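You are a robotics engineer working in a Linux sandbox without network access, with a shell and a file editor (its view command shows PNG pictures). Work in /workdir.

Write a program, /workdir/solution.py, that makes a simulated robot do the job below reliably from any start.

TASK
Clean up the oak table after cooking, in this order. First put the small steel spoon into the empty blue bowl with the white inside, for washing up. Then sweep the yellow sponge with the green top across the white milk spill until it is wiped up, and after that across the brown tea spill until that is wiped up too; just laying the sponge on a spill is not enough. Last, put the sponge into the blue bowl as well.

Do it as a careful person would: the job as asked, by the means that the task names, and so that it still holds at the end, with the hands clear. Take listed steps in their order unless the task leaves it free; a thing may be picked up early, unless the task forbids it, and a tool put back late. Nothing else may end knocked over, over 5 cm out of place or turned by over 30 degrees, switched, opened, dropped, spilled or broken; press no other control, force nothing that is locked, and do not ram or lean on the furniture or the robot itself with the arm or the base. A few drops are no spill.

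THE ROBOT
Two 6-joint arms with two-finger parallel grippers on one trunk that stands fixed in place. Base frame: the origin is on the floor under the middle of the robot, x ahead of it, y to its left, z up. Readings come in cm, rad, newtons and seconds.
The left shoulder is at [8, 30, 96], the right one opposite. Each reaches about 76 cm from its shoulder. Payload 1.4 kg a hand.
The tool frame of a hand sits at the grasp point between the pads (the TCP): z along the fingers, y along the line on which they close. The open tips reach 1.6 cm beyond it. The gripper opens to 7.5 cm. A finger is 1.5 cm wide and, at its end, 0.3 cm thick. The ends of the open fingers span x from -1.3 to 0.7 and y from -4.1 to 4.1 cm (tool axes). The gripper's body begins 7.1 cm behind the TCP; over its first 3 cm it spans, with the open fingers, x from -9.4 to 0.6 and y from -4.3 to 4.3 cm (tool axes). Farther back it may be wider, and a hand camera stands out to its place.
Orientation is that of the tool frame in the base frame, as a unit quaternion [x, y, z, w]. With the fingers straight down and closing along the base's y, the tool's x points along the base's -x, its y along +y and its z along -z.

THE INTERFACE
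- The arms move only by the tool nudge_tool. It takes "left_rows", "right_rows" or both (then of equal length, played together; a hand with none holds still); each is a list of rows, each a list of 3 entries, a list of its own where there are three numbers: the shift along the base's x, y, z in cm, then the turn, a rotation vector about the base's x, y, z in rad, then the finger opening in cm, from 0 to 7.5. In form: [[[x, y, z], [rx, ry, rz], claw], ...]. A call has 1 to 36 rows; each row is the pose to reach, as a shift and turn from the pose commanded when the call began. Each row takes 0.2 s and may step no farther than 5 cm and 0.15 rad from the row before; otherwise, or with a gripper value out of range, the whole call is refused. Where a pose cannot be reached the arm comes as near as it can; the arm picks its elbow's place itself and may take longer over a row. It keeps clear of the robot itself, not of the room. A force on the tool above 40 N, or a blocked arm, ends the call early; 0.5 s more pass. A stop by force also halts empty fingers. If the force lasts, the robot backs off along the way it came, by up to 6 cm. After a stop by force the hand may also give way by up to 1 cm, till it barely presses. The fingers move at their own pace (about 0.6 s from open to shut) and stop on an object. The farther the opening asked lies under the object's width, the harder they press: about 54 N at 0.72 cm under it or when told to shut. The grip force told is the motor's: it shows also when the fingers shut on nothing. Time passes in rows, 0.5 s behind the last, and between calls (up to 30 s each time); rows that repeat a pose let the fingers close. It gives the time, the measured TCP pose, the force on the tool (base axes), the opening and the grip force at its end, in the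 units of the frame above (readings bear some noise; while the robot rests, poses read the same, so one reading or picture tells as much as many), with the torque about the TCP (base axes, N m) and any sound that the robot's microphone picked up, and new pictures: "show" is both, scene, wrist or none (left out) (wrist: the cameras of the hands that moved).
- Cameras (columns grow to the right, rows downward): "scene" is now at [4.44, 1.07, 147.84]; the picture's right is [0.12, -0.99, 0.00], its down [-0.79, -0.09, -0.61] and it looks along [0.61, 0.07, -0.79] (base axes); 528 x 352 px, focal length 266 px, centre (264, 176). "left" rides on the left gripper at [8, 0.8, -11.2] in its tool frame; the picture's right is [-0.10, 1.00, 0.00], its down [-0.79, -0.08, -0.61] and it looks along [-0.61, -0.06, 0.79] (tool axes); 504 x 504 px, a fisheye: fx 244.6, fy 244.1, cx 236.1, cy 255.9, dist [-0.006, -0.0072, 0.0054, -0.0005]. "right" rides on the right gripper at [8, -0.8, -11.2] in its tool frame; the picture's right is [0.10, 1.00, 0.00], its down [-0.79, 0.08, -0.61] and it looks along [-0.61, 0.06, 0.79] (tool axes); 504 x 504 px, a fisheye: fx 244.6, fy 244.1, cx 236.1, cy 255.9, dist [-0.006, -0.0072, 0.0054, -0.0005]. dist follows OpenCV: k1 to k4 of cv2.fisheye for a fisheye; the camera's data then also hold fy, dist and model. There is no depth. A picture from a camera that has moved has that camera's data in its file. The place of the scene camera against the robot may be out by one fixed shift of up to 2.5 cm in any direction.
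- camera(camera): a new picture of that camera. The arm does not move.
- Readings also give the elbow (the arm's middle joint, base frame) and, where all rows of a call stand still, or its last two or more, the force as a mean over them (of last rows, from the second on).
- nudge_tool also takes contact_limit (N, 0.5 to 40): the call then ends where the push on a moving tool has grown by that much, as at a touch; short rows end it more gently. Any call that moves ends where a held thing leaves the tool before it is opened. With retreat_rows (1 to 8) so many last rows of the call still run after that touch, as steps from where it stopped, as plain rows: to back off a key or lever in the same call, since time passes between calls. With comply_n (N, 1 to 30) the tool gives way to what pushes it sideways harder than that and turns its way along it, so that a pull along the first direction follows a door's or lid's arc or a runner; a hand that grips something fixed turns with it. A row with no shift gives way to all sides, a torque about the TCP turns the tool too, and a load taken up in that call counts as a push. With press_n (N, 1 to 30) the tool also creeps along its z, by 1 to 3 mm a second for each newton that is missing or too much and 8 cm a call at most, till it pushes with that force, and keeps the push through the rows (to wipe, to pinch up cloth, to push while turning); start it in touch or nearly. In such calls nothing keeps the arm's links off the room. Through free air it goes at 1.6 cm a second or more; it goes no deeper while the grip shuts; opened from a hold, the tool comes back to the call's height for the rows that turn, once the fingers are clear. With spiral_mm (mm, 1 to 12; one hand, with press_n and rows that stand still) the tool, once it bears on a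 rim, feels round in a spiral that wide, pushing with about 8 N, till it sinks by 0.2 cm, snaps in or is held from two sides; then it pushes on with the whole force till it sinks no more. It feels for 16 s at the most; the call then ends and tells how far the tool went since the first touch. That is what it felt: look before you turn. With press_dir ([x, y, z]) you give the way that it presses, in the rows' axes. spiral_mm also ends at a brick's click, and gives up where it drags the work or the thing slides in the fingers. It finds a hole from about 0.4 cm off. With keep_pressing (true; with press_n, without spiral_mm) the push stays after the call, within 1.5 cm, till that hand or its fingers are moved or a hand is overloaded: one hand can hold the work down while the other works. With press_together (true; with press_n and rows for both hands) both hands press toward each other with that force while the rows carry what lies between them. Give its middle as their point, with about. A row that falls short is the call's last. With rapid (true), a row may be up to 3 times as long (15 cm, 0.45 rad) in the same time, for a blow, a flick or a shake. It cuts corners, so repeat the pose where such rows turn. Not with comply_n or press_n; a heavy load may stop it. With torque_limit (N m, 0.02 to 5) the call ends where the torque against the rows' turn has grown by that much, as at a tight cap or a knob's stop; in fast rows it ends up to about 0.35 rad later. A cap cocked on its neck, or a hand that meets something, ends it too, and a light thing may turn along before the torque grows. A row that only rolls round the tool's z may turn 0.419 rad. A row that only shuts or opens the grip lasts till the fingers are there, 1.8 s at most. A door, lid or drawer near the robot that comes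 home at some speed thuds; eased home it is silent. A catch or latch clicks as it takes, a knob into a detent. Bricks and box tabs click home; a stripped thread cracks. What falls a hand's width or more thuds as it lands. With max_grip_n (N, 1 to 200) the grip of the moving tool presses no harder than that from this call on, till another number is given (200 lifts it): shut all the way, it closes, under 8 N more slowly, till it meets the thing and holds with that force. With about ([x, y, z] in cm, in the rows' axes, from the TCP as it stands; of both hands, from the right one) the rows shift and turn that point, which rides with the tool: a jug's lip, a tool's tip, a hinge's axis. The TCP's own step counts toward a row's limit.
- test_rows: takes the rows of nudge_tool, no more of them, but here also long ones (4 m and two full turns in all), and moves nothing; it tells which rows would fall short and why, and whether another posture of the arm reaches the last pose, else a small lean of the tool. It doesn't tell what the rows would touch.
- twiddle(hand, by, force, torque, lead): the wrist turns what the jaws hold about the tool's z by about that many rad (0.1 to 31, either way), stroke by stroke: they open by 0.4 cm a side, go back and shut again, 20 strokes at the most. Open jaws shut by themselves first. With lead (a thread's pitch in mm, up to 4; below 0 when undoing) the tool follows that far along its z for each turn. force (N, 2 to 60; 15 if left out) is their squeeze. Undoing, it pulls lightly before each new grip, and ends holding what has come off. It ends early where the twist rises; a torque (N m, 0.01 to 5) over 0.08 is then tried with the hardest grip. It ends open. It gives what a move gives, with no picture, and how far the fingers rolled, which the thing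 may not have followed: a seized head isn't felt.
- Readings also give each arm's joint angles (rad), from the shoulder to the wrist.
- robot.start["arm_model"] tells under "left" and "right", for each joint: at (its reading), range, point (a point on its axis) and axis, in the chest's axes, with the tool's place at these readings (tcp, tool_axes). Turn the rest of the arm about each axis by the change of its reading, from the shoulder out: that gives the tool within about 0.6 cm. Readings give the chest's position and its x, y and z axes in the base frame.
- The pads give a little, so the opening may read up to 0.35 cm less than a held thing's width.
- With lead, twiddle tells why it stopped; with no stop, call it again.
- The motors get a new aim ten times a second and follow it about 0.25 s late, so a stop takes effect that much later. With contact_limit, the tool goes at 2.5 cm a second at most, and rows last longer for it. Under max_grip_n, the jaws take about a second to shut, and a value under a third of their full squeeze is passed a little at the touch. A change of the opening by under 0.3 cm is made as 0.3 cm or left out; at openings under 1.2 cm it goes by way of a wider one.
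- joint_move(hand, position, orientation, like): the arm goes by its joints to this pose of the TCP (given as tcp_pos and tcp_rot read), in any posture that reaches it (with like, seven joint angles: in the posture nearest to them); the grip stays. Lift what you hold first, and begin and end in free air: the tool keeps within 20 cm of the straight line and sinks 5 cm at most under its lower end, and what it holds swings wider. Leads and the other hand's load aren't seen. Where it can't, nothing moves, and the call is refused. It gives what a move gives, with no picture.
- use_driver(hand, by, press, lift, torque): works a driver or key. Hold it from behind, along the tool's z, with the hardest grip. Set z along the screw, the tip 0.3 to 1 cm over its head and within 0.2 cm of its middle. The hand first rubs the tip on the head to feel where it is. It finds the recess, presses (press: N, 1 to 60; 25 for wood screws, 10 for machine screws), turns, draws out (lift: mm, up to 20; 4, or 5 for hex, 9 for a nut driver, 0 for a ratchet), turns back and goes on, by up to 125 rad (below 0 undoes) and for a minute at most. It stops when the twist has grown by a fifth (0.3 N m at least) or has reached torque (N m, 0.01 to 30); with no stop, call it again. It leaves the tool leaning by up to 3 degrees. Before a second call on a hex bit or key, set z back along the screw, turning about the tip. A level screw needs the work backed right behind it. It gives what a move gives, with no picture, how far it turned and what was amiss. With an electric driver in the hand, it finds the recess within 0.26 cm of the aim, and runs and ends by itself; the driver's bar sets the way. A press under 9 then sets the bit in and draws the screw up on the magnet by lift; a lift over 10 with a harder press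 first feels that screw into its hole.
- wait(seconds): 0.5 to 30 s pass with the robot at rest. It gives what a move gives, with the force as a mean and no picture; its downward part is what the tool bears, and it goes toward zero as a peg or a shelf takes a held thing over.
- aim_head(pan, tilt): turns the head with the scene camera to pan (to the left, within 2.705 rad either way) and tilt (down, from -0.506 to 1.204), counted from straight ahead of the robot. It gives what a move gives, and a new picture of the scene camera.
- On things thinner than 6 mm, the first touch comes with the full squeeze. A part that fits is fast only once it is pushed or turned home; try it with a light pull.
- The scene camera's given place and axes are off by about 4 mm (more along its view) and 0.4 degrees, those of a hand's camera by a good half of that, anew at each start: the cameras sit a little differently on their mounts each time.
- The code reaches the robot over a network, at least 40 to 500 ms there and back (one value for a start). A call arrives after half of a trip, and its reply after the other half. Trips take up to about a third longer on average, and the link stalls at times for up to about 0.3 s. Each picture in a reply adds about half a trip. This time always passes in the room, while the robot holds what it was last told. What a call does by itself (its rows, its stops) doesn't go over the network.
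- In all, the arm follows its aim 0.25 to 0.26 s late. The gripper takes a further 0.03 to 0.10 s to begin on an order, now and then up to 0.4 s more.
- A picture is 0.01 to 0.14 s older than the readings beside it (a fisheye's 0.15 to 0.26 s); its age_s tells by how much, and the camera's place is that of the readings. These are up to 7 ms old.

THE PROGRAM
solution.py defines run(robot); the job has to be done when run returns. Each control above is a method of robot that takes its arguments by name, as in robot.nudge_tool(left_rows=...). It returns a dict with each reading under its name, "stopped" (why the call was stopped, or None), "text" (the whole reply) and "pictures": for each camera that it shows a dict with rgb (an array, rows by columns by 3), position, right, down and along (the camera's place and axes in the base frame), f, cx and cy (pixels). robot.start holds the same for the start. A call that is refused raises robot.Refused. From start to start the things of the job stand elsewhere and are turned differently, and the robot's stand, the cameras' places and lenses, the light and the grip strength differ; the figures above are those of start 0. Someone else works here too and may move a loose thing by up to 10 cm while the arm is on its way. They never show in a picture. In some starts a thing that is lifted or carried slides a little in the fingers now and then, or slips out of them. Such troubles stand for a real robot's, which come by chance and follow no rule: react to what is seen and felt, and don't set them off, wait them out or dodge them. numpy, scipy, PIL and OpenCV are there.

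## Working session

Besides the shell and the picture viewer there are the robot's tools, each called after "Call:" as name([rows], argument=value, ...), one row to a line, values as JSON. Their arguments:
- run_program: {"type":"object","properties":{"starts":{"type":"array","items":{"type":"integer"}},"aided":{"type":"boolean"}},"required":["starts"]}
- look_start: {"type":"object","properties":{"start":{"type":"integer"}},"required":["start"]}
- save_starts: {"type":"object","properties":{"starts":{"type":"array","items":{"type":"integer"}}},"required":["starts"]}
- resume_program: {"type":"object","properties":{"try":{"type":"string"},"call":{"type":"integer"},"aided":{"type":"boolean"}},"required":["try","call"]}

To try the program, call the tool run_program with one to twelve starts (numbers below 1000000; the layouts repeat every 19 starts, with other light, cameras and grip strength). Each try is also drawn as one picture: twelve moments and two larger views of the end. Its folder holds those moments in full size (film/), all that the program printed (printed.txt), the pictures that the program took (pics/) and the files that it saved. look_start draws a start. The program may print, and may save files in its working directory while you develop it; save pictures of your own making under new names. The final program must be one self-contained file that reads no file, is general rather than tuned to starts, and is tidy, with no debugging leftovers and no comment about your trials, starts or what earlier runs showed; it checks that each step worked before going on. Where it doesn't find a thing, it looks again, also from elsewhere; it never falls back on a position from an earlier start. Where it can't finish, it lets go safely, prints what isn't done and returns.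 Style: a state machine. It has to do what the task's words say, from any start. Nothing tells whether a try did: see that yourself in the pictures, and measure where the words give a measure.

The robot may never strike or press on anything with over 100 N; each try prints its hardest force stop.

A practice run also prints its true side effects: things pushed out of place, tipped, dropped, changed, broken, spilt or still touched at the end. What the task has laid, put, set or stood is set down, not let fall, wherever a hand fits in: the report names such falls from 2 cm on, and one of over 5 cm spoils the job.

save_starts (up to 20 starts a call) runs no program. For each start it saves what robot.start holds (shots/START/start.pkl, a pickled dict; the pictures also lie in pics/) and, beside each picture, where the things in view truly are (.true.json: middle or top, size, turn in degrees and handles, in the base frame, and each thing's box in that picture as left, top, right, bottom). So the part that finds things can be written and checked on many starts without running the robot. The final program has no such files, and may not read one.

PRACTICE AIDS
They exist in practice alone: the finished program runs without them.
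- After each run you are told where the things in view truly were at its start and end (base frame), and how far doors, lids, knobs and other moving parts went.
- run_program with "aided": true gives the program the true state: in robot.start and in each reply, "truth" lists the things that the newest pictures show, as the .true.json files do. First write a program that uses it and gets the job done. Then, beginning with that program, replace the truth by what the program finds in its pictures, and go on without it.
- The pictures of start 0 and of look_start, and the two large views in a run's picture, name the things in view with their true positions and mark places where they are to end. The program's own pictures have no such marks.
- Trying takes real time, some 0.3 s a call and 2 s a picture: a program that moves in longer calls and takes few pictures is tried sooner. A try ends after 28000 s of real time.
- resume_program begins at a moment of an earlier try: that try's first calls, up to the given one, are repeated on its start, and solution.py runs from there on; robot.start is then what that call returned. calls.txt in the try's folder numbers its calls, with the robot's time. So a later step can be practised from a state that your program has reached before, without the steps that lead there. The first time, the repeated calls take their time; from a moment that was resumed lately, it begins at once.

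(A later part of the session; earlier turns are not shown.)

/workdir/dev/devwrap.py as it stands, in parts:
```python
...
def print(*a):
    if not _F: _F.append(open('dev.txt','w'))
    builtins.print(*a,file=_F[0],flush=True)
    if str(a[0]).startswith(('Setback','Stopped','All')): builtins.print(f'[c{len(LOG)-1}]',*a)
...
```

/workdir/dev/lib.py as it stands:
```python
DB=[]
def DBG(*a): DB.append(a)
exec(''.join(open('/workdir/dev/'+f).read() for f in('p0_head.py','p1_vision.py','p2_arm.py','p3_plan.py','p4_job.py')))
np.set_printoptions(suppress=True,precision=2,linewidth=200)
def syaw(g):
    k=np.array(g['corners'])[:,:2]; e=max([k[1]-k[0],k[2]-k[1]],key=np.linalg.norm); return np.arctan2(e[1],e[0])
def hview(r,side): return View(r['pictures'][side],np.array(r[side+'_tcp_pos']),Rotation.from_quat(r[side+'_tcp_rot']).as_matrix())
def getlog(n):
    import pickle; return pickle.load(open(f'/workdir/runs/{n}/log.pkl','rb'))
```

```bash
cd /workdir/dev; cat p3_plan.py devwrap.py ev.py pics.py build.sh
```

```text
# ---------------------------------------------------------------- what is known, and plans

class Table:
    """What is known of the table. The scene camera's sights are corrected by how the hand cameras' differ."""

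    def __init__(self):
        self.sighted = {}           # things by name, as the last survey saw them
        self.close = {}             # things that a hand camera has seen since
        self.spills = {}
        self.offsets = []
        self.top = self.edge = None

    @property
    def drift(self):
        return np.median(self.offsets, axis=0) if self.offsets else np.zeros(3)

    def place(self, name):
        if name in self.close:
            return self.close[name]
        return replace(self.sighted[name], at=self.sighted[name].at + self.drift)

    def calibrate(self, name):
        offset = self.close[name].at - self.sighted[name].at
        if apart(offset, self.drift) < 5:
            self.offsets.append(offset)

    def lies_out(self, name):
        return name in self.sighted and not self.sighted[name].in_bowl

    def obstacles(self, *left_out):
        """Upright cylinders (middle, radius, height) for the things that a hand must not meet."""
        found = []
        if "bowl" in self.sighted and "bowl" not in left_out:
            bowl = self.place("bowl").at
            found.append((bowl, BOWL_RADIUS, BOWL_HEIGHT))
            if "spoon" in self.sighted and not self.lies_out("spoon"):
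                found.append((bowl + BOWL_RADIUS * bearing(self.sighted["spoon"].yaw), 2.0, BOWL_HEIGHT + 2))
        if self.lies_out("sponge") and "sponge" not in left_out:
            sponge = self.place("sponge")
            height = SPONGE_WIDTH if sponge.on_side else SPONGE_HEIGHT
            found += [(sponge.at + end * bearing(sponge.yaw), 3.4, height) for end in (-2, 2)]
        return found

    def inside_edge(self, points):
        """How far points, as the scene camera has them, lie in from the table's front edge."""
        return points[..., 0] - self.edge[0] - self.edge[1] * points[..., 1]

    def free_spots(self, name):
        """Places between the hands with room for the thing: bare, dry wood, well in from the edge."""
        radius = (SPOON_LENGTH if name == "spoon" else SPONGE_LENGTH) / 2 + 2
        bare = self.top.wood() | (apart(self.top.points, self.sighted[name].at) < radius)
        spots = self.top.points[::8, ::8].reshape(-1, 3)
        probes = np.vstack([ring(radius * share, 16) for share in (0.3, 0.65, 1.0)])
        free = self.top.sample(bare, spots[:, None] + probes).mean(1) > 0.9
        free &= self.inside_edge(spots) > radius + 1
        free &= (np.abs(spots[:, 1]) < 27) & (spots[:, 0] < 60)
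        for spill in self.spills.values():
            free &= apart(spots, spill.at) > radius + 4.5
        return spots[free] + self.drift


@dataclass
class Plan:
    """The hand poses that do a step with some hold, and how easy they are to reach."""
    ease: float
    poses: np.ndarray


class Planner:
    """Chooses hands, holds and poses. Ease is 1 for what is comfortable, and below 0 for what cannot be done."""

    YAWS = np.radians(np.arange(0, 360, 10))

    def __init__(self, arms, table):
        self.arms, self.table = arms, table
        self.failed = []            # holds that did not work out on the present step

    def holds(self, name):
        return [Hold(name, arm, turn, lean, self.table.place(name).on_side)
                for arm in self.arms for turn in (0.0, np.pi) for lean in np.linspace(0, MAX_LEAN, 10)]

    def grasp_ease(self, hold, at, yaw):
        poses = hold.poses(at, yaw)
        ease = hold.arm.ease(poses, self.table.obstacles(hold.name), hand_balls(hold.spread))
        return np.minimum(ease, hold.arm.slack(raised(poses, 4)) + 0.2)

    def use(self, hold, step):
        return self.wipe(hold, step) if step in SPILLS else self.stow(hold)

    def stow(self, hold):
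        """The pose to let go at. The spoon goes in head down, its handle over the rim; the sponge along it."""
        arm, bowl, plans = hold.arm, self.table.place("bowl").at, []
        if hold.name == "spoon":
            ways = [(hold.poses(bowl + out * bearing(self.YAWS) + height * UP, self.YAWS, -slope), cost)
                    for out, height, slope, cost in ((2.2 - 0.4 * np.cos(hold.turn), 5.6, 0.26, 0.0), (1.6, 6.0, 0.15, 0.6))]
        else:
            skew = np.sin(self.YAWS - self.table.sighted["spoon"].yaw) ** 2
            ways = [(hold.poses(bowl + 3.9 * UP, self.YAWS), 0.4 * skew)]
        for poses, cost in ways:
            ease = np.min([arm.ease(poses, self.table.obstacles(hold.name), CAMERA_BALLS),
                           arm.slack(raised(poses, 3)) + 0.3, (poses[:, 4] + 0.2) / 0.15], axis=0) * (1 - cost)
            best = (ease - 0.05 * np.abs(wrap(poses[:, 3] - azimuth(bowl - arm.base)))).argmax()
            plans.append(Plan(ease[best], poses[best]))
        return max(plans, key=lambda plan: plan.ease)

    def wipe(self, hold, name):
        """The two ends of a sideways stroke across the spill, as long as there is room for."""
        arm, table = hold.arm, self.table
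        obstacles = table.obstacles("sponge")
        if name == "milk" and "tea" in table.spills:
            obstacles.append((table.spills["tea"].at + table.drift, 3.5, 1.0))
        marks = np.arange(-STROKE, STROKE + 1)
        spots = table.spills[name].at + table.drift + marks[:, None, None] * bearing(self.YAWS + np.pi / 2)
        poses = hold.poses(spots, self.YAWS)
        room = np.ones(poses.shape[:2])
        for lane in (-LANE, LANE):
            shifted = hold.poses(spots + lane * bearing(self.YAWS), self.YAWS)
            for obstacle in obstacles:
                room = np.minimum(room, np.maximum(*gaps_to(obstacle, shifted, hold.balls())).min(-1) / 2.5)
        slack = arm.slack(poses) + 0.2
        usable = (room > 0.4) & (slack > 0) | (np.abs(marks) <= 2)[:, None]
        before, after = (np.cumprod(half, 0).sum(0) - 1 for half in (usable[STROKE::-1], usable[STROKE:]))
        ease = np.minimum(room + 0.3, slack)[STROKE - 2:STROKE + 3].min(0).clip(None, 1)
        ease *= np.sqrt(np.minimum(before, 7) * np.minimum(after, 7)) / 7
        best = (ease + 0.01 * (before + after) + 0.02 * slack[STROKE].clip(None, 3)).argmax()
        return Plan(ease[best], poses[[STROKE - before[best], STROKE + after[best]], best])

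    def merit(self, hold, grasp, use):
        failures = sum(other.arm is hold.arm and other.turn == hold.turn and abs(other.lean - hold.lean) < 0.15
                       for other in self.failed)
        return np.minimum(grasp, use) + 0.25 * (grasp + use) - 0.15 * abs(hold.lean - 0.4) - 0.15 * failures ** 2

    def choose(self, name, step):
        """The best hold on the thing, and whether it serves the step or only to lay the thing better."""
        thing = self.table.place(name)
        rated = [(hold, self.grasp_ease(hold, thing.at, thing.yaw), self.use(hold, step).ease)
                 for hold in self.holds(name)]
        best_use = max(use for _, _, use in rated)
        if best_use <= 0:
            raise Stuck(f"there is no way to {STEPS[step]} within the arms' reach")
        serving = [(hold, grasp, use) for hold, grasp, use in rated if grasp > 0.1 and use >= 0.45 * best_use]
        if serving:
            return max(serving, key=lambda option: self.merit(*option))[0], True
        hold, grasp, _ = max(rated, key=lambda option: self.merit(option[0], option[1], 1.0))
        if grasp < -0.1:
            raise Stuck(f"neither hand can get at the {name}")
        return hold, False

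    def rest(self, hold, step):
        """Where to lay the held thing down so that it can be taken up well for this step."""
        spots, yaws = self.table.free_spots(hold.name)[:, None], self.YAWS[::2]
        if not len(spots):
            raise Setback(f"there is no free place for the {hold.name}")
        later = np.full((len(spots), len(yaws)), -1.0)
        for other in self.holds(hold.name):
            use = self.use(other, step).ease
            if use > 0:
                later = np.maximum(later, self.merit(other, self.grasp_ease(other, spots, yaws), use))
        poses, now = hold.poses(spots, yaws), self.grasp_ease(hold, spots, yaws)
        start = hold.arm.pose
        scores = later + 0.6 * now - 10 * (now < 0.2) - 0.01 * apart(poses, start)
        scores -= 0.05 * np.abs(wrap(poses[..., 3] - start[3]))
        return poses[np.unravel_index(scores.argmax(), scores.shape)]


# ---- development wrapper
import pickle, traceback
np.set_printoptions(suppress=True, precision=2, linewidth=200)
import builtins
_F=[]
def print(*a):
    if not _F: _F.append(open('dev.txt','w'))
    builtins.print(*a,file=_F[0],flush=True)
    if str(a[0]).startswith(('Setback','Stopped','All')): builtins.print(f'[c{len(LOG)-1}]',*a)
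LOG=[]; TRUTH={}; NOW=['start']
TN={'spoon':'steel spice spoon','sponge':'sponge','bowl':'cereal bowl'}
def DBG(*a): print('  #',*[np.round(x,2) if not isinstance(x,str) and x is not None else x for x in a])
def _note(tag,r):
    LOG.append((tag,r))
    for t in r.get('truth') or []: TRUTH[t['name']]=t
_call=Link.call
def call(self,control,**k):
    r=_call(self,control,**k); _note(NOW[0],r)
    for side in('left','right'):
        rows=k.get(side+'_rows')
        if rows:
            a=Arm(self,side); p=a.pose
            print(f"    c{len(LOG)-1} t{r['time_s']} {side[0]} n{len(rows)}{' P' if 'press_n' in k else ''} d{np.round(rows[-1][0],1)} -> {p[:3]} h{np.degrees(p[3]):.0f} l{np.degrees(p[4]):.0f} F{r[side+'_ft_force']} op{r[side+'_opening']} g{r[side+'_finger_force']}",r['stopped'] or '',[q for q in r if 'reach' in q or 'sound' in q or 'hear' in q] or '')
    return r
Link.call=call
def _truth(name,at):
    t=TRUTH.get(TN[name]); return '' if t is None else f"err {at[:2]-t['centre'][:2]} z{t['centre'][2]}"
def _state(n):
    f=getattr(Job,n)
    def g(self):
        NOW[0]=n; print('STATE',n,'call',len(LOG)-1,self.purpose); s=f(self)
        if n=='survey':
            for k,t in self.table.sighted.items(): print('  seen',k,t.at[:2],f'{np.degrees(t.yaw):.0f}','side'*t.on_side,'in'*t.in_bowl,_truth(k,t.at))
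            print('  spills',{k:v.at[:2] for k,v in self.table.spills.items()},'left',{k:np.round(v,2) for k,v in self.wipes.items()},'drift',self.table.drift[:2])
            if s is State.PICK: h=self.hold; print('  hold',h.name,h.arm.side,f'turn {h.turn:.1f} lean {np.degrees(h.lean):.0f}',self.serves)
        return s
    setattr(Job,n,g)
for n in('survey','pick','grip','over_bowl','stow','wipe','set_down','recover'): _state(n)
_look=Job.look_at
def look_at(self,arm,name):
    f,m=_look(self,arm,name); print(f'  look c{len(LOG)-1}',name,f.thing.at[:2],f'{np.degrees(f.thing.yaw):.0f} moved {m:.1f} tilt',np.degrees(f.tilt[:2]).round(1),f'rise {f.rise:.1f} misfit {f.misfit:.1f}',_truth(name,f.thing.at)); return f,m
Job.look_at=look_at
_run=run
def run(robot):
    _note('start',robot.start)
    try: _run(robot)
    finally: pickle.dump(LOG,open('log.pkl','wb'))
# compact digest of a try's dev log
import sys,re,glob
for d in [x for p in sys.argv[2:] for x in sorted(glob.glob('/workdir/runs/'+p))]:
    print('==',d.split('/')[-1]); keep=sys.argv[1]
    for l in open(d+'/dev.txt'):
        l=re.sub(r'\s+',' ',l.replace('array','').replace(', dtype=float64','').replace(', dtype=float32','')).strip()
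        if keep=='s':
            if l.startswith('spills'): print('  ',l[l.index('left'):])
            elif l.startswith(('hold','Setback','Stopped','All')) or ('reach' in l) or 'sound' in l: print('  ',l[:170])
        elif re.search(keep,l): print('  ',l[:170])
# montage of hand pictures of a run: pics.py run call call ...
from lib import *; import sys
from PIL import Image
ims=[]
for a in sys.argv[1:]:
    if '_' in a: L=getlog(a); continue
    r=L[int(a)][1]
    for k,p in r['pictures'].items():
        im=np.zeros((400,504,3),np.uint8); q=p['rgb'][:400,:504] if k!='scene' else p['rgb'][:,12:516]; im[:len(q)]=q
        cv2.putText(im,f'{a} {k}',(2,14),0,0.5,(255,255,0)); ims.append(im)
        print(a,[(t['name'],t['centre'],t.get('yaw'),t.get('tilt')) for t in r.get('truth') or [] if t['name'] in('steel spice spoon','sponge','cereal bowl')])
n=3 if len(ims)!=4 else 2
while len(ims)%n and len(ims)>n: ims.append(ims[0]*0)
Image.fromarray(np.vstack([np.hstack(ims[k:k+n]) for k in range(0,len(ims),n)])).save('/tmp/a.png')
#!/bin/bash
cd /workdir/dev
if [ "$1" = final ]; then cat p0_head.py p1_vision.py p2_arm.py p3_plan.py p4_job.py | grep -v '^ *DBG(' > ../solution.py
else cat p0_head.py p1_vision.py p2_arm.py p3_plan.py p4_job.py devwrap.py > ../solution.py; fi
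python3 -m pyflakes ../solution.py 2>/dev/null; python3 -m py_compile ../solution.py && wc -l ../solution.py; rm -rf ../__pycache__
```

```bash
cd /workdir/runs/016_start53; grep -n "STATE" dev.txt | head -60; awk '/STATE over_bowl call 1[3-4]/{f=1} f' dev.txt | cut -c1-210 | head -70
```

```text
1:STATE survey call 0 None
14:STATE pick call 3 spoon
26:STATE recover call 10 spoon
29:STATE survey call 12 spoon
39:STATE pick call 14 spoon
50:STATE grip call 22 spoon
58:STATE over_bowl call 29 spoon
63:STATE stow call 32 spoon
72:STATE survey call 40 spoon
86:STATE pick call 44 milk
93:STATE grip call 50 milk
101:STATE wipe call 57 milk
128:STATE set_down call 83 tea
134:STATE survey call 88 tea
144:STATE pick call 90 tea
151:STATE grip call 96 tea
161:STATE wipe call 105 tea
186:STATE set_down call 129 sponge
192:STATE survey call 134 sponge
202:STATE pick call 136 sponge
208:STATE grip call 141 sponge
216:STATE over_bowl call 148 sponge
220:STATE over_bowl call 150 sponge
225:STATE recover call 153 sponge
228:STATE recover call 154 sponge
231:STATE recover call 155 sponge
234:STATE recover call 156 sponge
237:STATE recover call 157 sponge
240:STATE recover call 158 sponge
243:STATE recover call 159 sponge
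246:STATE recover call 160 sponge
249:STATE recover call 161 sponge
252:STATE recover call 162 sponge
255:STATE recover call 163 sponge
258:STATE recover call 164 sponge
261:STATE recover call 165 sponge
264:STATE recover call 166 sponge
STATE over_bowl call 148 sponge
    c149 t350.6 r n14 d[  7.5 -22.9   7.2] -> [ 57.46 -25.9   99.43] h29 l40 F[-7.0, 0.3, -3.4] op4.41 g5.4  
  # bowl score 0.58
  look c150 bowl [ 69.84 -32.5 ] 47 moved 13.0 tilt [-10.6   4.2] rise 0.6 misfit 0.8 err [ 9.04 -3.2 ] z88.4
STATE over_bowl call 150 sponge
    c151 t353.8 r n7 d[ 7.6 -6.5 -0.4] -> [ 65.92 -31.9  101.47] h2 l45 F[-13.3, 1.4, -2.1] op4.42 g5.6  
    c152 t355.3 r n3 d[-0.9 -0.5 -2.5] -> [ 64.67 -32.25  96.7 ] h0 l37 F[-3.2, 1.1, -0.5] op4.42 g6.1  
    c153 t356.6 r n3 d[ 0.3 -0.1  2.3] -> [ 63.71 -32.06  95.31] h0 l34 F[11.8, -0.2, 4.2] op4.42 g6.1 stopped in row 2 (right hand): the force on the tool passed its limit at 40 N (the readings are from after 
Setback: the right hand was stopped: stopped in row 2 (right hand): the force on the tool passed its limit at 40 N (the readings are from after the stop); the commanded pose is now the measured one.
STATE recover call 153 sponge
    c154 t358.1 r n2 d[0.  0.  1.2] -> [ 62.75 -31.84  95.11] h0 l31 F[1.9, 0.7, -0.6] op4.42 g6.3 stopped in row 2 (right hand): the force on the tool passed its limit at 40 N (the readings are from after the 
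Setback: the right hand was stopped: stopped in row 2 (right hand): the force on the tool passed its limit at 40 N (the readings are from after the stop); the commanded pose is now the measured one.
STATE recover call 154 sponge
    c155 t359.6 r n2 d[0.  0.  1.2] -> [ 62.02 -31.34  94.59] h1 l29 F[0.1, 0.3, -1.2] op4.41 g4.9 stopped in row 2 (right hand): the force on the tool passed its limit at 40 N (the readings are from after the 
Setback: the right hand was stopped: stopped in row 2 (right hand): the force on the tool passed its limit at 40 N (the readings are from after the stop); the commanded pose is now the measured one.
STATE recover call 155 sponge
    c156 t361.1 r n2 d[0.  0.  1.2] -> [ 61.33 -31.07  94.06] h1 l27 F[-3.4, 1.0, -2.9] op4.41 g5.4 stopped in row 2 (right hand): the force on the tool passed its limit at 40 N (the readings are from after the
Setback: the right hand was stopped: stopped in row 2 (right hand): the force on the tool passed its limit at 40 N (the readings are from after the stop); the commanded pose is now the measured one.
STATE recover call 156 sponge
    c157 t362.5 r n2 d[0.  0.  1.2] -> [ 60.64 -30.84  93.6 ] h1 l26 F[1.7, 0.2, -1.0] op4.41 g5.5 stopped in row 2 (right hand): the force on the tool passed its limit at 40 N (the readings are from after the 
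Setback: the right hand was stopped: stopped in row 2 (right hand): the force on the tool passed its limit at 40 N (the readings are from after the stop); the commanded pose is now the measured one.
STATE recover call 157 sponge
    c158 t364.2 r n2 d[0.  0.  1.2] -> [ 60.33 -30.77  93.53] h1 l25 F[4.0, -0.5, 0.5] op4.41 g5.2 stopped in row 2 (right hand): the force on the tool passed its limit at 40 N (the readings are from after the 
Setback: the right hand was stopped: stopped in row 2 (right hand): the force on the tool passed its limit at 40 N (the readings are from after the stop); the commanded pose is now the measured one.
STATE recover call 158 sponge
    c159 t365.6 r n2 d[0.  0.  1.2] -> [ 60.28 -30.59  92.93] h2 l24 F[-4.0, 1.2, -4.0] op4.41 g5.6 stopped in row 2 (right hand): the force on the tool passed its limit at 40 N (the readings are from after the
Setback: the right hand was stopped: stopped in row 2 (right hand): the force on the tool passed its limit at 40 N (the readings are from after the stop); the commanded pose is now the measured one.
STATE recover call 159 sponge
    c160 t367.1 r n2 d[0.  0.  1.2] -> [ 60.32 -30.5   92.97] h2 l24 F[2.6, 0.6, -1.0] op4.41 g5.5 stopped in row 2 (right hand): the force on the tool passed its limit at 40 N (the readings are from after the 
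Setback: the right hand was stopped: stopped in row 2 (right hand): the force on the tool passed its limit at 40 N (the readings are from after the stop); the commanded pose is now the measured one.
STATE recover call 160 sponge
    c161 t368.6 r n2 d[0.  0.  1.2] -> [ 60.05 -30.36  92.34] h2 l23 F[-8.2, 1.1, -6.1] op4.41 g5.5 stopped in row 2 (right hand): the force on the tool passed its limit at 40 N (the readings are from after the
Setback: the right hand was stopped: stopped in row 2 (right hand): the force on the tool passed its limit at 40 N (the readings are from after the stop); the commanded pose is now the measured one.
STATE recover call 161 sponge
    c162 t370.0 r n2 d[0.  0.  1.2] -> [ 59.9  -30.24  91.98] h2 l23 F[-0.1, 0.1, 0.1] op4.41 g5.9 stopped in row 2 (right hand): the force on the tool passed its limit at 40 N (the readings are from after the 
Setback: the right hand was stopped: stopped in row 2 (right hand): the force on the tool passed its limit at 40 N (the readings are from after the stop); the commanded pose is now the measured one.
STATE recover call 162 sponge
    c163 t371.7 r n2 d[0.  0.  1.2] -> [ 60.23 -30.27  92.4 ] h2 l23 F[-2.6, 0.8, -0.4] op4.41 g5.5 stopped in row 2 (right hand): the force on the tool passed its limit at 40 N (the readings are from after the
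Setback: the right hand was stopped: stopped in row 2 (right hand): the force on the tool passed its limit at 40 N (the readings are from after the stop); the commanded pose is now the measured one.
STATE recover call 163 sponge
    c164 t373.1 r n2 d[0.  0.  1.2] -> [ 60.03 -30.15  92.22] h2 l23 F[2.6, -0.1, -0.2] op4.41 g5.7 stopped in row 2 (right hand): the force on the tool passed its limit at 40 N (the readings are from after the
Setback: the right hand was stopped: stopped in row 2 (right hand): the force on the tool passed its limit at 40 N (the readings are from after the stop); the commanded pose is now the measured one.
STATE recover call 164 sponge
    c165 t374.6 r n2 d[0.  0.  1.2] -> [ 60.32 -30.14  92.47] h2 l24 F[-0.8, 0.0, -1.3] op4.42 g5.8 stopped in row 2 (right hand): the force on the tool passed its limit at 40 N (the readings are from after the
Setback: the right hand was stopped: stopped in row 2 (right hand): the force on the tool passed its limit at 40 N (the readings are from after the stop); the commanded pose is now the measured one.
STATE recover call 165 sponge
    c166 t376.0 r n2 d[0.  0.  1.2] -> [ 60.03 -29.95  91.99] h2 l23 F[-3.9, -0.6, -2.1] op4.41 g5.5 stopped in row 2 (right hand): the force on the tool passed its limit at 40 N (the readings are from after th
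Setback: the right hand was stopped: stopped in row 2 (right hand): the force on the tool passed its limit at 40 N (the readings are from after the stop); the commanded pose is now the measured one.
STATE recover call 166 sponge
    c167 t377.5 r n2 d[0.  0.  1.2] -> [ 60.09 -30.    92.09] h2 l23 F[4.1, 0.3, 1.7] op4.41 g5.8 stopped in row 2 (right hand): the force on the tool passed its limit at 40 N (the readings are from after the s
    c168 t384.4 r n30 P d[0 0 0] -> [ 59.37 -29.95  90.55] h2 l22 F[7.0, -0.5, 5.4] op4.42 g6.1  
    c169 t386.6 r n5 d[0 0 0] -> [ 59.85 -29.93  90.33] h2 l23 F[1.6, 0.0, 2.0] op7.5 g0.1  
    c170 t388.9 r n7 d[-1.5 -0.   6. ] -> [ 58.39 -30.05  95.19] h2 l22 F[8.5, -0.5, 2.6] op7.5 g0.0  
    c171 t392.5 r n13 d[-30.4 -15.    7.8] -> [ 27.94 -44.78 103.66] h-28 l17 F[4.5, -3.4, 4.7] op7.5 g0.1  
Stopped, since there were too many setbacks. Not done: put the sponge into the bowl.
```

```bash
cd /workdir/dev; python3 pics.py 016_start53 136 138 140 150; sed -n 192,220p ../runs/016_start53/dev.txt | cut -c1-200; python3 - <<'E'
from lib import *
L=getlog('016_start53')
for i in range(148,172):
    r=L[i][1]; print(i,r.get('right_joint angles'),r.get('right_elbow'),r.get('right_ft_torque'), (r.get('stopped') or '')[:0])
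print(L[153][1]['text'])
print(L[154][1]['text'])
print(L[0][1]['arm_model']['right'])
E
```

```text
136 [('steel spice spoon', [57.3, -25.8, 89.5], -179.0, 31), ('cereal bowl', [59.9, -25.7, 88.4], 93.0, 0), ('sponge', [52.5, -5.8, 86.6], None, None)]
138 [('steel spice spoon', [57.3, -25.8, 89.5], -179.0, 31), ('cereal bowl', [59.9, -25.7, 88.4], 93.0, 0), ('sponge', [52.5, -5.8, 86.6], None, None)]
150 [('steel spice spoon', [58.1, -29.4, 89.5], -176.0, 32), ('cereal bowl', [60.8, -29.3, 88.4], 93.0, 0), ('sponge', [58.9, -25.1, 96.4], None, None)]
STATE survey call 134 sponge
    c135 t318.7 l n22 d[-20.8  50.7  11.3] -> [ 27.98  44.44 103.88] h29 l17 F[-0.2, -1.3, -3.4] op7.46 g0.0  
  # bowl score 1.0
  # dark area 5.25
  # spoon score 0.36
  seen bowl [ 58.17 -26.7 ] -2   err [-1.73 -1.  ] z88.4
  seen sponge [52.15 -7.22] 161   err [-0.35 -1.42] z86.6
  seen spoon [ 58.17 -26.7 ] 180  in err [ 0.87 -0.9 ] z89.5
  spills {'milk': array([55.93, 11.54]), 'tea': array([60.65, -4.62])} left {'milk': array([0.09], dtype=float32), 'tea': array([0.05], dtype=float32)} drift [0.92 1.34]
  hold sponge right turn 3.1 lean 40 True
STATE pick call 136 sponge
    c137 t327.0 r n17 d[23.4 39.6 -7.5] -> [51.45 -5.28 94.31] h-19 l39 F[5.3, 4.1, 1.4] op7.48 g0.0  
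  look c138 sponge [52.03 -3.83] 161 moved 2.3 tilt [-3.7  4.9] rise -1.9 misfit 0.5 err [-0.47  1.97] z86.6
    c139 t329.6 r n3 d[-0.9  2.  -1.7] -> [50.6  -3.42 93.03] h-19 l41 F[1.9, 0.9, 2.2] op7.48 g0.0  
    c140 t331.2 r n3 d[-0.1  0.1 -2. ] -> [50.69 -3.28 91.62] h-19 l41 F[1.9, 1.1, 1.4] op7.48 g0.0  
  look c141 sponge [51.86 -3.57] 161 moved 0.3 tilt [-3.9  5.1] rise -1.7 misfit 0.6 err [-0.64  2.23] z86.6
STATE grip call 141 sponge
    c142 t333.4 r n2 d[-0.3  0.2 -1.9] -> [50.38 -3.07 90.25] h-19 l40 F[-2.0, -2.5, 1.4] op7.48 g0.0  
    c143 t334.9 r n3 d[-0.   0.  -2.5] -> [50.38 -3.13 88.59] h-19 l41 F[2.3, 3.1, 7.1] op7.46 g0.0  
    c144 t337.5 r n8 P d[0 0 0] -> [50.36 -3.13 88.59] h-19 l41 F[1.3, 1.8, 6.3] op7.46 g0.0  
    c145 t338.8 r n2 d[0.  0.  1.3] -> [50.3  -3.09 88.72] h-19 l41 F[-2.3, -3.1, 0.1] op7.48 g0.0  
    c146 t340.1 r n2 d[0.  0.  0.7] -> [50.18 -3.23 89.14] h-19 l40 F[-1.1, -1.1, -0.8] op7.48 g0.1  
    c147 t345.1 r n12 d[0 0 0] -> [50.26 -3.22 89.36] h-19 l40 F[-0.8, -2.0, 0.0] op4.72 g4.5  
    c148 t346.8 r n3 d[0.  0.  3.2] -> [50.22 -3.14 91.85] h-18 l40 F[6.0, 5.2, 1.1] op4.72 g5.3  
STATE over_bowl call 148 sponge
    c149 t350.6 r n14 d[  7.5 -22.9   7.2] -> [ 57.46 -25.9   99.43] h29 l40 F[-7.0, 0.3, -3.4] op4.41 g5.4  
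  # bowl score 0.58
  look c150 bowl [ 69.84 -32.5 ] 47 moved 13.0 tilt [-10.6   4.2] rise 0.6 misfit 0.8 err [ 9.04 -3.2 ] z88.4
STATE over_bowl call 150 sponge
148 [0.667, 0.716, 0.0, 1.166, 0.84, 2.145, 0.859] [21.2, -18.1, 115.9] [0.0, 0.06, 0.02] 
149 [0.007, 0.536, 0.0, 1.187, 0.778, 1.248, -0.394] [21.51, -29.9, 118.7] [-0.01, -0.09, -0.07] 
150 None None None 
151 [-0.044, 0.909, 0.0, 0.517, 0.937, 1.513, -0.047] [28.81, -31.0, 112.21] [-0.07, -0.12, 0.08] 
152 [-0.045, 0.965, 0.0, 0.541, 0.99, 1.538, -0.037] [29.72, -31.09, 111.0] [0.01, -0.01, 0.1] 
153 [-0.044, 0.977, 0.0, 0.552, 1.026, 1.538, -0.033] [29.92, -31.0, 110.71] [0.01, 0.05, 0.04] 
154 [-0.042, 0.97, 0.0, 0.56, 1.063, 1.531, -0.033] [29.81, -31.01, 110.88] [-0.01, 0.0, -0.01] 
155 [-0.037, 0.974, 0.0, 0.564, 1.093, 1.518, -0.033] [29.8, -30.89, 110.81] [0.05, -0.04, 0.07] 
156 [-0.035, 0.986, 0.0, 0.552, 1.131, 1.511, -0.033] [29.99, -30.81, 110.61] [0.02, 0.0, 0.0] 
157 [-0.033, 0.976, 0.0, 0.581, 1.138, 1.504, -0.033] [29.81, -30.79, 110.81] [-0.02, -0.06, -0.01] 
158 [-0.033, 0.988, 0.0, 0.557, 1.168, 1.501, -0.033] [30.0, -30.81, 110.5] [-0.01, 0.06, 0.01] 
159 [-0.031, 0.986, 0.0, 0.581, 1.154, 1.494, -0.033] [30.02, -30.81, 110.58] [-0.04, -0.02, -0.02] 
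160 [-0.031, 0.988, 0.0, 0.578, 1.155, 1.489, -0.033] [29.99, -30.8, 110.5] [-0.02, -0.05, -0.01] 
161 [-0.031, 1.004, 0.0, 0.571, 1.169, 1.482, -0.033] [30.18, -30.81, 110.19] [-0.01, -0.05, 0.0] 
162 [-0.03, 0.998, 0.0, 0.592, 1.159, 1.478, -0.033] [30.19, -30.7, 110.3] [-0.04, 0.02, -0.01] 
163 [-0.031, 1.011, 0.0, 0.555, 1.173, 1.477, -0.033] [30.31, -30.79, 109.99] [-0.08, 0.01, -0.03] 
164 [-0.03, 1.005, 0.0, 0.571, 1.169, 1.473, -0.033] [30.29, -30.7, 110.09] [-0.01, -0.04, 0.0] 
165 [-0.03, 1.004, 0.0, 0.567, 1.161, 1.471, -0.033] [30.29, -30.71, 110.21] [0.01, 0.0, -0.01] 
166 [-0.028, 1.011, 0.0, 0.569, 1.171, 1.47, -0.033] [30.39, -30.7, 110.01] [-0.02, -0.06, -0.01] 
167 [-0.03, 1.007, 0.0, 0.572, 1.166, 1.468, -0.033] [30.29, -30.68, 110.1] [-0.05, 0.0, -0.03] 
168 [-0.028, 0.949, 0.0, 0.742, 1.068, 1.466, -0.031] [29.4, -30.7, 111.38] [-0.01, 0.15, -0.02] 
169 [-0.03, 0.949, 0.0, 0.754, 1.037, 1.463, -0.031] [29.4, -30.7, 111.38] [0.04, 0.05, 0.01] 
170 [-0.003, 0.929, 0.0, 0.592, 1.23, 1.555, -0.038] [29.12, -30.1, 111.8] [0.0, 0.09, 0.0] 
171 [-0.592, -0.106, 0.0, 1.689, 1.267, 1.546, -0.098] [5.27, -29.59, 122.31] [0.06, 0.07, 0.08] 
time_s: 356.6
left_tcp_pos: [28.03, 44.51, 104.05]
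left_tcp_rot: [-0.247, 0.957, 0.035, 0.151]
left_ft_force: [-0.6, -0.8, 0.2]
left_ft_torque: [0.04, 0.02, -0.04]
left_opening: 7.46
left_finger_force: 0.0
left_joint angles: [-0.59, -0.122, 0.0, 1.691, 1.265, 1.538, -0.08]
left_elbow: [5.0, 29.29, 122.2]
right_tcp_pos: [63.71, -32.06, 95.31]
right_tcp_rot: [-0.001, 0.957, 0.005, 0.289]
right_ft_force: [11.8, -0.2, 4.2]
right_ft_torque: [0.01, 0.05, 0.04]
right_opening: 4.42
right_finger_force: 6.1
right_joint angles: [-0.044, 0.977, 0.0, 0.552, 1.026, 1.538, -0.033]
right_elbow: [29.92, -31.0, 110.71]
right joints allow a turn about the tool's z of: [2.094, -2.094]
chest position: [-0.02, -0.03, 95.99]
chest axes: [[1.0, 0.0, 0.0], [0.0, 1.0, 0.0], [0.0, 0.0, 1.0]]
head pan, tilt: [0.0, 0.949]
stops so far: 1, the hardest at 40 N
stopped in row 2 (right hand): the force on the tool passed its limit at 40 N (the readings are from after the stop); the commanded pose is now the measured one
time_s: 358.1
left_tcp_pos: [28.03, 44.51, 104.05]
left_tcp_rot: [-0.247, 0.957, 0.035, 0.151]
left_ft_force: [0.6, -0.7, 0.0]
left_ft_torque: [-0.02, 0.04, 0.0]
left_opening: 7.46
left_finger_force: 0.1
left_joint angles: [-0.59, -0.122, 0.0, 1.691, 1.265, 1.538, -0.08]
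left_elbow: [5.0, 29.29, 122.2]
right_tcp_pos: [62.75, -31.84, 95.11]
right_tcp_rot: [-0.001, 0.963, 0.01, 0.271]
right_ft_force: [1.9, 0.7, -0.6]
right_ft_torque: [-0.01, 0.0, -0.01]
right_opening: 4.42
right_finger_force: 6.3
right_joint angles: [-0.042, 0.97, 0.0, 0.56, 1.063, 1.531, -0.033]
right_elbow: [29.81, -31.01, 110.88]
right joints allow a turn about the tool's z of: [2.094, -2.094]
chest position: [-0.03, -0.03, 95.99]
chest axes: [[1.0, 0.0, 0.0001], [0.0, 1.0, 0.0], [-0.0001, 0.0, 1.0]]
head pan, tilt: [0.0, 0.949]
stops so far: 2, the hardest at 40 N
stopped in row 2 (right hand): the force on the tool passed its limit at 40 N (the readings are from after the stop); the commanded pose is now the measured one
{'at': [-0.00436, 0.47072, 0.0, 1.63188, 1.03899, 1.57568, -0.00593], 'range': [[-2.58309, 3.01942], [-1.53589, 2.05949], [0.0, 0.0], [0.03491, 3.05433], [-1.53589, 1.53589], [0.03491, 3.10669], [-2.05949, 2.05949]], 'point': [[6.0, -30.0, -4.09], [8.0, -30.01, 0.0], [8.0, -30.01, 0.0], [19.97, -30.06, 23.53], [44.13, -30.16, 16.28], [48.08, -30.18, 8.88], [44.13, -30.18, 5.35]], 'axis': [[0.0, 0.0, 1.0], [0.0043, 1.0, 0.0], [0.0, 0.0, 0.0], [0.0043, 1.0, 0.0], [0.0043, 1.0, 0.0], [-1.0, 0.0043, -0.0001], [0.0001, -0.0048, -1.0]], 'slides': [False, False, False, False, False, False, False], 'tcp': [39.73, -30.25, -7.75], 'tool_axes': [[-1.0, -0.0016, -0.0001], [-0.0016, 1.0, -0.0048], [0.0001, -0.0048, -1.0]]}
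```

View /tmp/a.png

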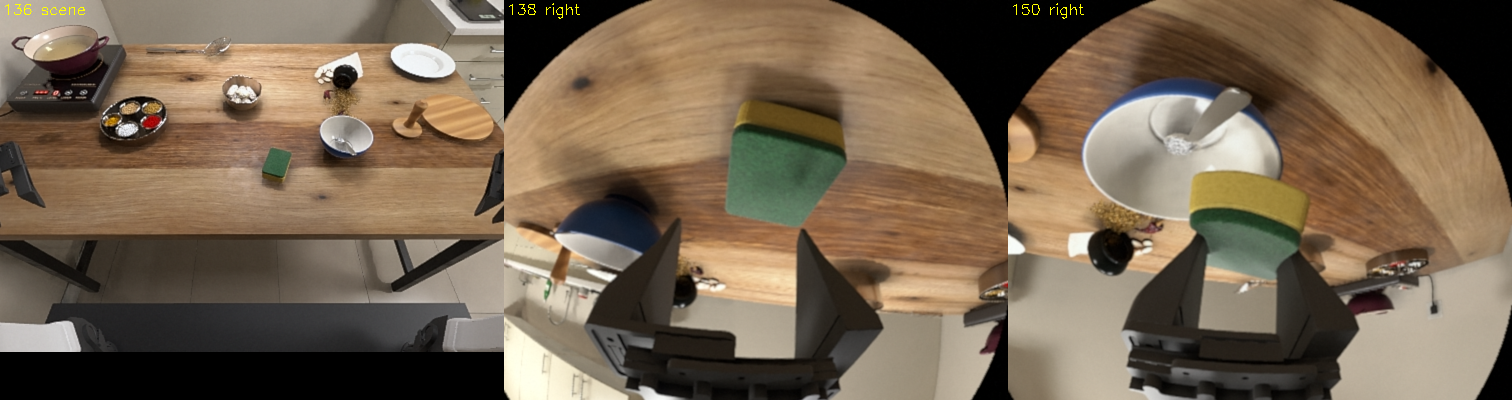

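```bash
cd /workdir/dev; cat lib.py; cat tp.py; cat > t20.py <<'E'
from lib import *; import glob,os
rows=[]
for d in sorted(glob.glob('/workdir/runs/0*_start*')):
    n=os.path.basename(d)
    if not os.path.exists(d+'/log.pkl') or n[:3] in('001','002','003'): continue
    try: L=getlog(n)
    except Exception as e: continue
    for side in('left','right'):
        j=[(i,r[side+'_joint angles'][3],np.linalg.norm(r[side+'_ft_force']),tag,bool(r.get('stopped'))) for i,(tag,r) in enumerate(L) if side+'_joint angles' in r]
        lo=[q for q in j if q[1]<0.8]
        if lo: print(n,side,'n<0.8',len(lo),'min',min(q[1] for q in lo),'maxF',round(max(q[2] for q in lo),1),set(q[3] for q in lo),'stops',sum(q[4] for q in lo))
E
python3 t20.py
```

```text
DB=[]
def DBG(*a): DB.append(a)
exec(''.join(open('/workdir/dev/'+f).read() for f in('p0_head.py','p1_vision.py','p2_arm.py','p3_plan.py','p4_job.py')))
np.set_printoptions(suppress=True,precision=2,linewidth=200)
def syaw(g):
    k=np.array(g['corners'])[:,:2]; e=max([k[1]-k[0],k[2]-k[1]],key=np.linalg.norm); return np.arctan2(e[1],e[0])
def hview(r,side): return View(r['pictures'][side],np.array(r[side+'_tcp_pos']),Rotation.from_quat(r[side+'_tcp_rot']).as_matrix())
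def getlog(n):
    import pickle; return pickle.load(open(f'/workdir/runs/{n}/log.pkl','rb'))
from lib import *; from common import load,IDS; from ds import masala; import time
for i in IDS:
    s,T=load(i)
    class R: start=s
    j=Job(R); t=j.table; m=masala(T) if ('round steel masala box' in T or 'wooden tikki presser' in T) else on_table(76.1,44.3)
    P=lambda n: on_table(*T[n]['centre'][:2])
    t.sighted={'bowl':Thing(P('cereal bowl')),'spoon':Thing(P('steel spice spoon'),np.radians(T['steel spice spoon']['yaw'])),'sponge':Thing(P('sponge'),syaw(T['sponge']))}
    t.spills={'milk':Spill('milk',m+[-14,-26.6,0],None),'tea':Spill('tea',m+[-10,-42.3,0],None)}
    o=f'{i} '; t0=time.time()
    for step in STEPS:
        n=tool_for(step); h,ok=j.planner.choose(n,step); th=t.place(n); p=j.planner.use(h,step)
        o+=f"| {step} {h.arm.side[0]} t{h.turn:.0f} l{np.degrees(h.lean):.0f} g{j.planner.grasp_ease(h,th.at,th.yaw):.1f} u{p.ease:.1f}{'' if ok else ' RELOC'} "
        if step in SPILLS: o+=f'len{apart(*p.poses):.0f} '
        if step=='spoon': t.sighted['spoon']=Thing(P('cereal bowl'),p.poses[3]-h.turn,in_bowl=True)
    print(o,f'{time.time()-t0:.1f}')
005_start5 right n<0.8 7 min 0.387 maxF 13.1 {'sponge', 'lift', 'place'} stops 0
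007_start1 left n<0.8 25 min 0.442 maxF 13.9 {'pick', 'recover'} stops 0
009_start0 left n<0.8 36 min 0.375 maxF 17.1 {'wipe'} stops 0
009_start0 right n<0.8 14 min 0.578 maxF 12.9 {'pick', 'recover'} stops 0
009_start17 right n<0.8 2 min 0.728 maxF 4.0 {'pick'} stops 0
009_start7 left n<0.8 3 min 0.728 maxF 6.8 {'wipe'} stops 0
010_start40 left n<0.8 31 min 0.298 maxF 13.6 {'wipe'} stops 0
010_start40 right n<0.8 3 min 0.579 maxF 7.5 {'recover', 'pick'} stops 0
010_start41 left n<0.8 17 min 0.309 maxF 9.1 {'wipe'} stops 0
010_start41 right n<0.8 1 min 0.759 maxF 7.7 {'pick'} stops 0
010_start42 left n<0.8 10 min 0.59 maxF 14.5 {'wipe'} stops 0
010_start42 right n<0.8 2 min 0.733 maxF 7.5 {'stow', 'over_bowl'} stops 0
010_start43 left n<0.8 8 min 0.59 maxF 10.0 {'wipe'} stops 0
010_start43 right n<0.8 1 min 0.705 maxF 0.8 {'stow'} stops 0
010_start44 left n<0.8 12 min 0.443 maxF 13.1 {'wipe'} stops 0
010_start44 right n<0.8 16 min 0.305 maxF 9.5 {'wipe'} stops 0
010_start47 right n<0.8 2 min 0.749 maxF 9.9 {'stow', 'over_bowl'} stops 0
010_start50 left n<0.8 6 min 0.642 maxF 11.5 {'wipe'} stops 0
016_start43 left n<0.8 7 min 0.534 maxF 15.0 {'wipe'} stops 0
016_start44 left n<0.8 13 min 0.417 maxF 13.2 {'wipe'} stops 0
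016_start44 right n<0.8 12 min 0.496 maxF 14.0 {'wipe'} stops 0
016_start47 left n<0.8 4 min 0.719 maxF 12.0 {'wipe'} stops 0
016_start51 left n<0.8 11 min 0.375 maxF 15.0 {'wipe'} stops 0
016_start51 right n<0.8 1 min 0.716 maxF 2.6 {'over_bowl'} stops 0
016_start53 left n<0.8 23 min 0.239 maxF 15.9 {'wipe'} stops 0
016_start53 right n<0.8 20 min 0.517 maxF 13.5 {'recover', 'over_bowl'} stops 15
```

```bash
cd /workdir/dev; python3 tp.py; python3 ev.py s '016_start4[47]'; grep -n "STATE wipe" -A28 ../runs/016_start53/dev.txt | cut -c1-150 | head -32
```

```text
0 | spoon r t0 l25 g0.9 u0.6 | milk l t3 l35 g1.0 u1.0 len18 | tea l t3 l45 g1.0 u0.5 len18 | sponge l t3 l25 g1.0 u-2.1 RELOC  0.8
1 | spoon r t0 l20 g1.0 u1.0 | milk l t3 l25 g1.0 u1.0 len18 | tea l t3 l40 g1.0 u1.0 len18 | sponge r t0 l35 g0.6 u1.0  1.1
2 | spoon r t3 l30 g1.0 u1.0 | milk l t3 l35 g1.0 u1.0 len18 | tea l t3 l45 g1.0 u0.5 len18 | sponge l t3 l25 g1.0 u-3.2 RELOC  0.7
3 | spoon r t0 l20 g0.9 u1.0 | milk l t3 l30 g1.0 u1.0 len18 | tea r t3 l40 g1.0 u1.0 len18 | sponge r t3 l40 g1.0 u1.0  0.8
4 | spoon r t3 l25 g1.0 u1.0 | milk l t3 l25 g1.0 u1.0 len18 | tea l t3 l40 g1.0 u1.0 len18 | sponge l t3 l25 g1.0 u-2.0 RELOC  0.8
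5 | spoon r t3 l35 g1.0 u1.0 | milk l t3 l30 g1.0 u1.0 len18 | tea r t0 l35 g1.0 u1.0 len18 | sponge r t0 l30 g0.9 u0.9  1.6
6 | spoon r t3 l30 g1.0 u1.0 | milk l t3 l35 g1.0 u1.0 len18 | tea l t3 l25 g1.0 u-0.7 RELOC len4 | sponge l t3 l25 g1.0 u-3.9 RELOC  0.8
7 | spoon r t3 l25 g1.0 u1.0 | milk l t3 l25 g1.0 u1.0 len18 | tea l t3 l35 g1.0 u0.8 len14 | sponge r t3 l30 g1.0 u0.9  0.7
9 | spoon r t3 l25 g1.0 u1.0 | milk l t3 l25 g1.0 u1.0 len18 | tea l t3 l35 g1.0 u1.0 len18 | sponge r t3 l40 g1.0 u0.9  0.7
10 | spoon r t3 l25 g1.0 u1.0 | milk l t3 l25 g1.0 u1.0 len18 | tea l t3 l35 g1.0 u1.0 len18 | sponge r t3 l40 g1.0 u0.9  0.8
11 | spoon r t3 l25 g1.0 u1.0 | milk l t3 l30 g1.0 u1.0 len17 | tea l t3 l45 g1.0 u1.0 len18 | sponge r t3 l45 g0.6 u0.9  0.7
12 | spoon r t3 l25 g1.0 u1.0 | milk l t3 l25 g1.0 u1.0 len18 | tea r t0 l30 g1.0 u1.0 len18 | sponge r t0 l15 g1.0 u1.0  0.7
13 | spoon r t3 l25 g1.0 u1.0 | milk l t3 l25 g1.0 u1.0 len18 | tea l t3 l40 g1.0 u1.0 len18 | sponge l t3 l25 g1.0 u-2.1 RELOC  0.7
14 | spoon r t3 l25 g1.0 u1.0 | milk l t3 l25 g1.0 u1.0 len18 | tea l t3 l40 g1.0 u1.0 len18 | sponge l t3 l25 g1.0 u-3.2 RELOC  0.8
15 | spoon r t3 l40 g1.0 u1.0 | milk l t3 l30 g1.0 u1.0 len18 | tea l t3 l45 g1.0 u1.0 len18 | sponge l t3 l25 g1.0 u-3.2 RELOC  0.8
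16 | spoon r t0 l20 g1.0 u1.0 | milk l t3 l35 g1.0 u1.0 len18 | tea l t3 l45 g1.0 u0.5 len18 | sponge l t3 l25 g1.0 u-2.7 RELOC  0.7
17 | spoon r t0 l45 g0.9 u-0.0 RELOC | milk l t3 l35 g1.0 u1.0 len18 | tea r t3 l45 g1.0 u0.6 len15 | sponge r t3 l25 g1.0 u1.0  0.8
18 | spoon r t0 l20 g1.0 u1.0 | milk r t3 l45 g1.0 u1.0 len16 | tea r t3 l35 g1.0 u1.0 len18 | sponge r t3 l25 g1.0 u1.0  0.8
== 016_start44
   left {'milk': ([]), 'tea': ([])} drift [0. 0.]
   hold spoon right turn 3.1 lean 35 True
   left {'milk': ([]), 'tea': ([])} drift [-0.87 1.36]
   hold sponge left turn 3.1 lean 35 True
   left {'milk': ([1.24]), 'tea': ([])} drift [-1.48 1.59]
   hold sponge left turn 0.0 lean 35 True
   left {'milk': ([1.24, 0.11]), 'tea': ([])} drift [-1.63 1.53]
   hold sponge right turn 0.0 lean 45 True
   left {'milk': ([1.24, 0.11]), 'tea': ([0.06])} drift [-1.48 1.48]
   hold sponge right turn 0.0 lean 30 True
   left {'milk': ([1.24, 0.11]), 'tea': ([0.06])} drift [-1.48 1.23]
   All is done.
== 016_start47
   left {'milk': ([]), 'tea': ([])} drift [0. 0.]
   hold spoon right turn 3.1 lean 25 True
   Setback: the spoon slipped out of the right hand.
   left {'milk': ([]), 'tea': ([])} drift [ 0.85 -0.06]
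   hold spoon right turn 3.1 lean 35 True
   left {'milk': ([]), 'tea': ([])} drift [ 0.85 -0.06]
   hold sponge left turn 3.1 lean 25 True
   left {'milk': ([-0.]), 'tea': ([])} drift [ 0.88 -0.53]
   hold sponge left turn 3.1 lean 35 True
   left {'milk': ([-0.]), 'tea': ([0.13])} drift [ 0.91 -0.89]
   hold sponge right turn 3.1 lean 20 True
   left {'milk': ([-0.]), 'tea': ([0.13])} drift [ 0.91 -0.76]
   All is done.
101:STATE wipe call 57 milk
102-    c58 t137.7 l n12 d[14.6 -1.8 -0.3] -> [60.61 20.26 91.08] h-30 l26 F[-13.2, 2.6, -3.6] op5.14 g4.2  
103-    c59 t139.1 l n2 d[-0.4 -0.3 -1.4] -> [59.69 20.24 88.02] h-30 l23 F[9.3, -0.8, 0.5] op5.14 g4.4  
104-    c60 t140.4 l n2 d[ 0.5 -0.3  1.7] -> [60.36 19.8  90.31] h-30 l26 F[-2.3, 0.8, -1.9] op5.14 g4.8  
105-    c61 t141.9 l n2 d[-0.2  0.2 -1.2] -> [60.06 19.85 88.68] h-30 l25 F[-7.5, 1.0, -1.2] op5.14 g4.2  
106-    c62 t143.1 l n1 d[ 0.1  0.1 -0.7] -> [60.19 19.9  88.39] h-30 l25 F[4.0, -0.5, -0.3] op5.14 g4.3  
107-    c63 t145.6 l n8 P d[0 0 0] -> [60.26 19.87 87.33] h-30 l26 F[6.8, -0.7, 3.7] op5.14 g5.5  
108-    c64 t152.6 l n30 P d[0.6 1.1 0. ] -> [61.08 17.2  86.9 ] h-33 l32 F[-7.5, -2.7, 5.6] op4.33 g5.9  
109-    c65 t154.2 l n3 d[0.  0.  3.2] -> [61.04 20.51 87.6 ] h-30 l28 F[-8.4, 0.8, -1.2] op4.35 g6.0  
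110-    c66 t155.8 l n3 d[0. 0. 2.] -> [60.97 20.61 89.36] h-30 l27 F[-2.0, 1.3, -1.9] op4.35 g6.6  
111-    c67 t158.3 l n8 d[ -9.9 -13.2   0.3] -> [51.04  7.9  88.43] h-30 l23 F[2.3, -0.8, -0.8] op4.35 g6.6  
112-    c68 t159.7 l n2 d[ 0.  -0.5  1.3] -> [51.03  7.46 89.38] h-30 l25 F[1.3, 0.0, -1.2] op4.33 g6.7  
113-    c69 t161.1 l n2 d[ 0.  -0.1 -1.4] -> [51.14  7.32 88.56] h-30 l26 F[5.3, -2.3, -0.6] op4.33 g6.7  
114-    c70 t163.7 l n8 P d[0 0 0] -> [51.26  7.18 87.54] h-30 l27 F[5.0, -2.1, 3.8] op4.37 g7.1  
115-    c71 t170.6 l n30 P d[-0.6 -1.1  0. ] -> [54.67  8.24 87.25] h-25 l34 F[5.6, 3.3, 6.0] op3.94 g6.9  
116-    c72 t172.2 l n3 d[0.  0.  3.2] -> [51.99  6.63 87.55] h-29 l29 F[0.0, 1.8, -1.1] op3.96 g8.2  
117-    c73 t173.7 l n3 d[0.  0.  2.4] -> [50.44  6.41 88.55] h-29 l25 F[-0.3, 0.7, -3.1] op3.94 g7.7  
118-    c74 t175.1 l n2 d[0.  0.  1.4] -> [50.55  6.39 90.  ] h-30 l25 F[4.8, -1.6, -2.3] op3.94 g7.2  
119-    c75 t177.9 l n9 d[10.3 12.9 -0.3] -> [60.85 18.94 91.22] h-30 l27 F[-7.8, 0.9, -2.2] op3.94 g7.7  
120-    c76 t179.2 l n2 d[-0.   0.4 -1.5] -> [60.77 19.2  89.56] h-30 l25 F[1.3, -1.0, 0.9] op3.94 g7.5  
121-    c77 t180.5 l n2 d[ 0.8 -0.  -1.6] -> [61.53 19.15 88.06] h-30 l25 F[-8.5, 0.9, -1.6] op3.94 g7.8  
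122-    c78 t183.1 l n8 P d[0 0 0] -> [61.7  19.15 87.25] h-30 l25 F[6.2, -0.3, 4.9] op3.98 g8.8  
123-    c79 t190.0 l n30 P d[0.4 1.2 0. ] -> [62.24 17.11 86.89] h-33 l30 F[-1.7, -3.3, 6.8] op3.96 g8.4  
124-    c80 t191.6 l n3 d[0.  0.  3.2] -> [62.17 19.52 87.45] h-30 l27 F[-10.4, -0.8, -1.3] op3.96 g8.4  
125-    c81 t193.2 l n3 d[0.  0.  2.1] -> [61.33 20.33 87.82] h-30 l23 F[-0.6, 0.2, -0.4] op3.94 g8.0  
126-    c82 t194.3 l n3 d[0.  0.  1.8] -> [61.65 20.28 87.8 ] h-30 l24 F[1.2, -0.4, -2.3] op3.96 g7.9  ['left hand out of reach, approached as far as 
127-    c83 t195.7 l n3 d[0.  0.  1.8] -> [61.6  20.29 88.66] h-30 l24 F[0.9, -0.5, -1.8] op3.94 g7.2  ['left hand out of reach, approached as far as 
128-STATE set_down call 83 tea
129-    c84 t198.1 l n5 d[-5.3  5.4  1. ] -> [56.1  25.64 89.56] h-21 l25 F[5.3, -0.7, 0.5] op3.94 g7.9  
--
161:STATE wipe call 105 tea
162-    c106 t245.7 l n11 d[  8.6 -21.4  -1.4] -> [63.99  4.39 91.22] h-30 l46 F[3.3, -1.7, 0.7] op4.24 g5.1  
```

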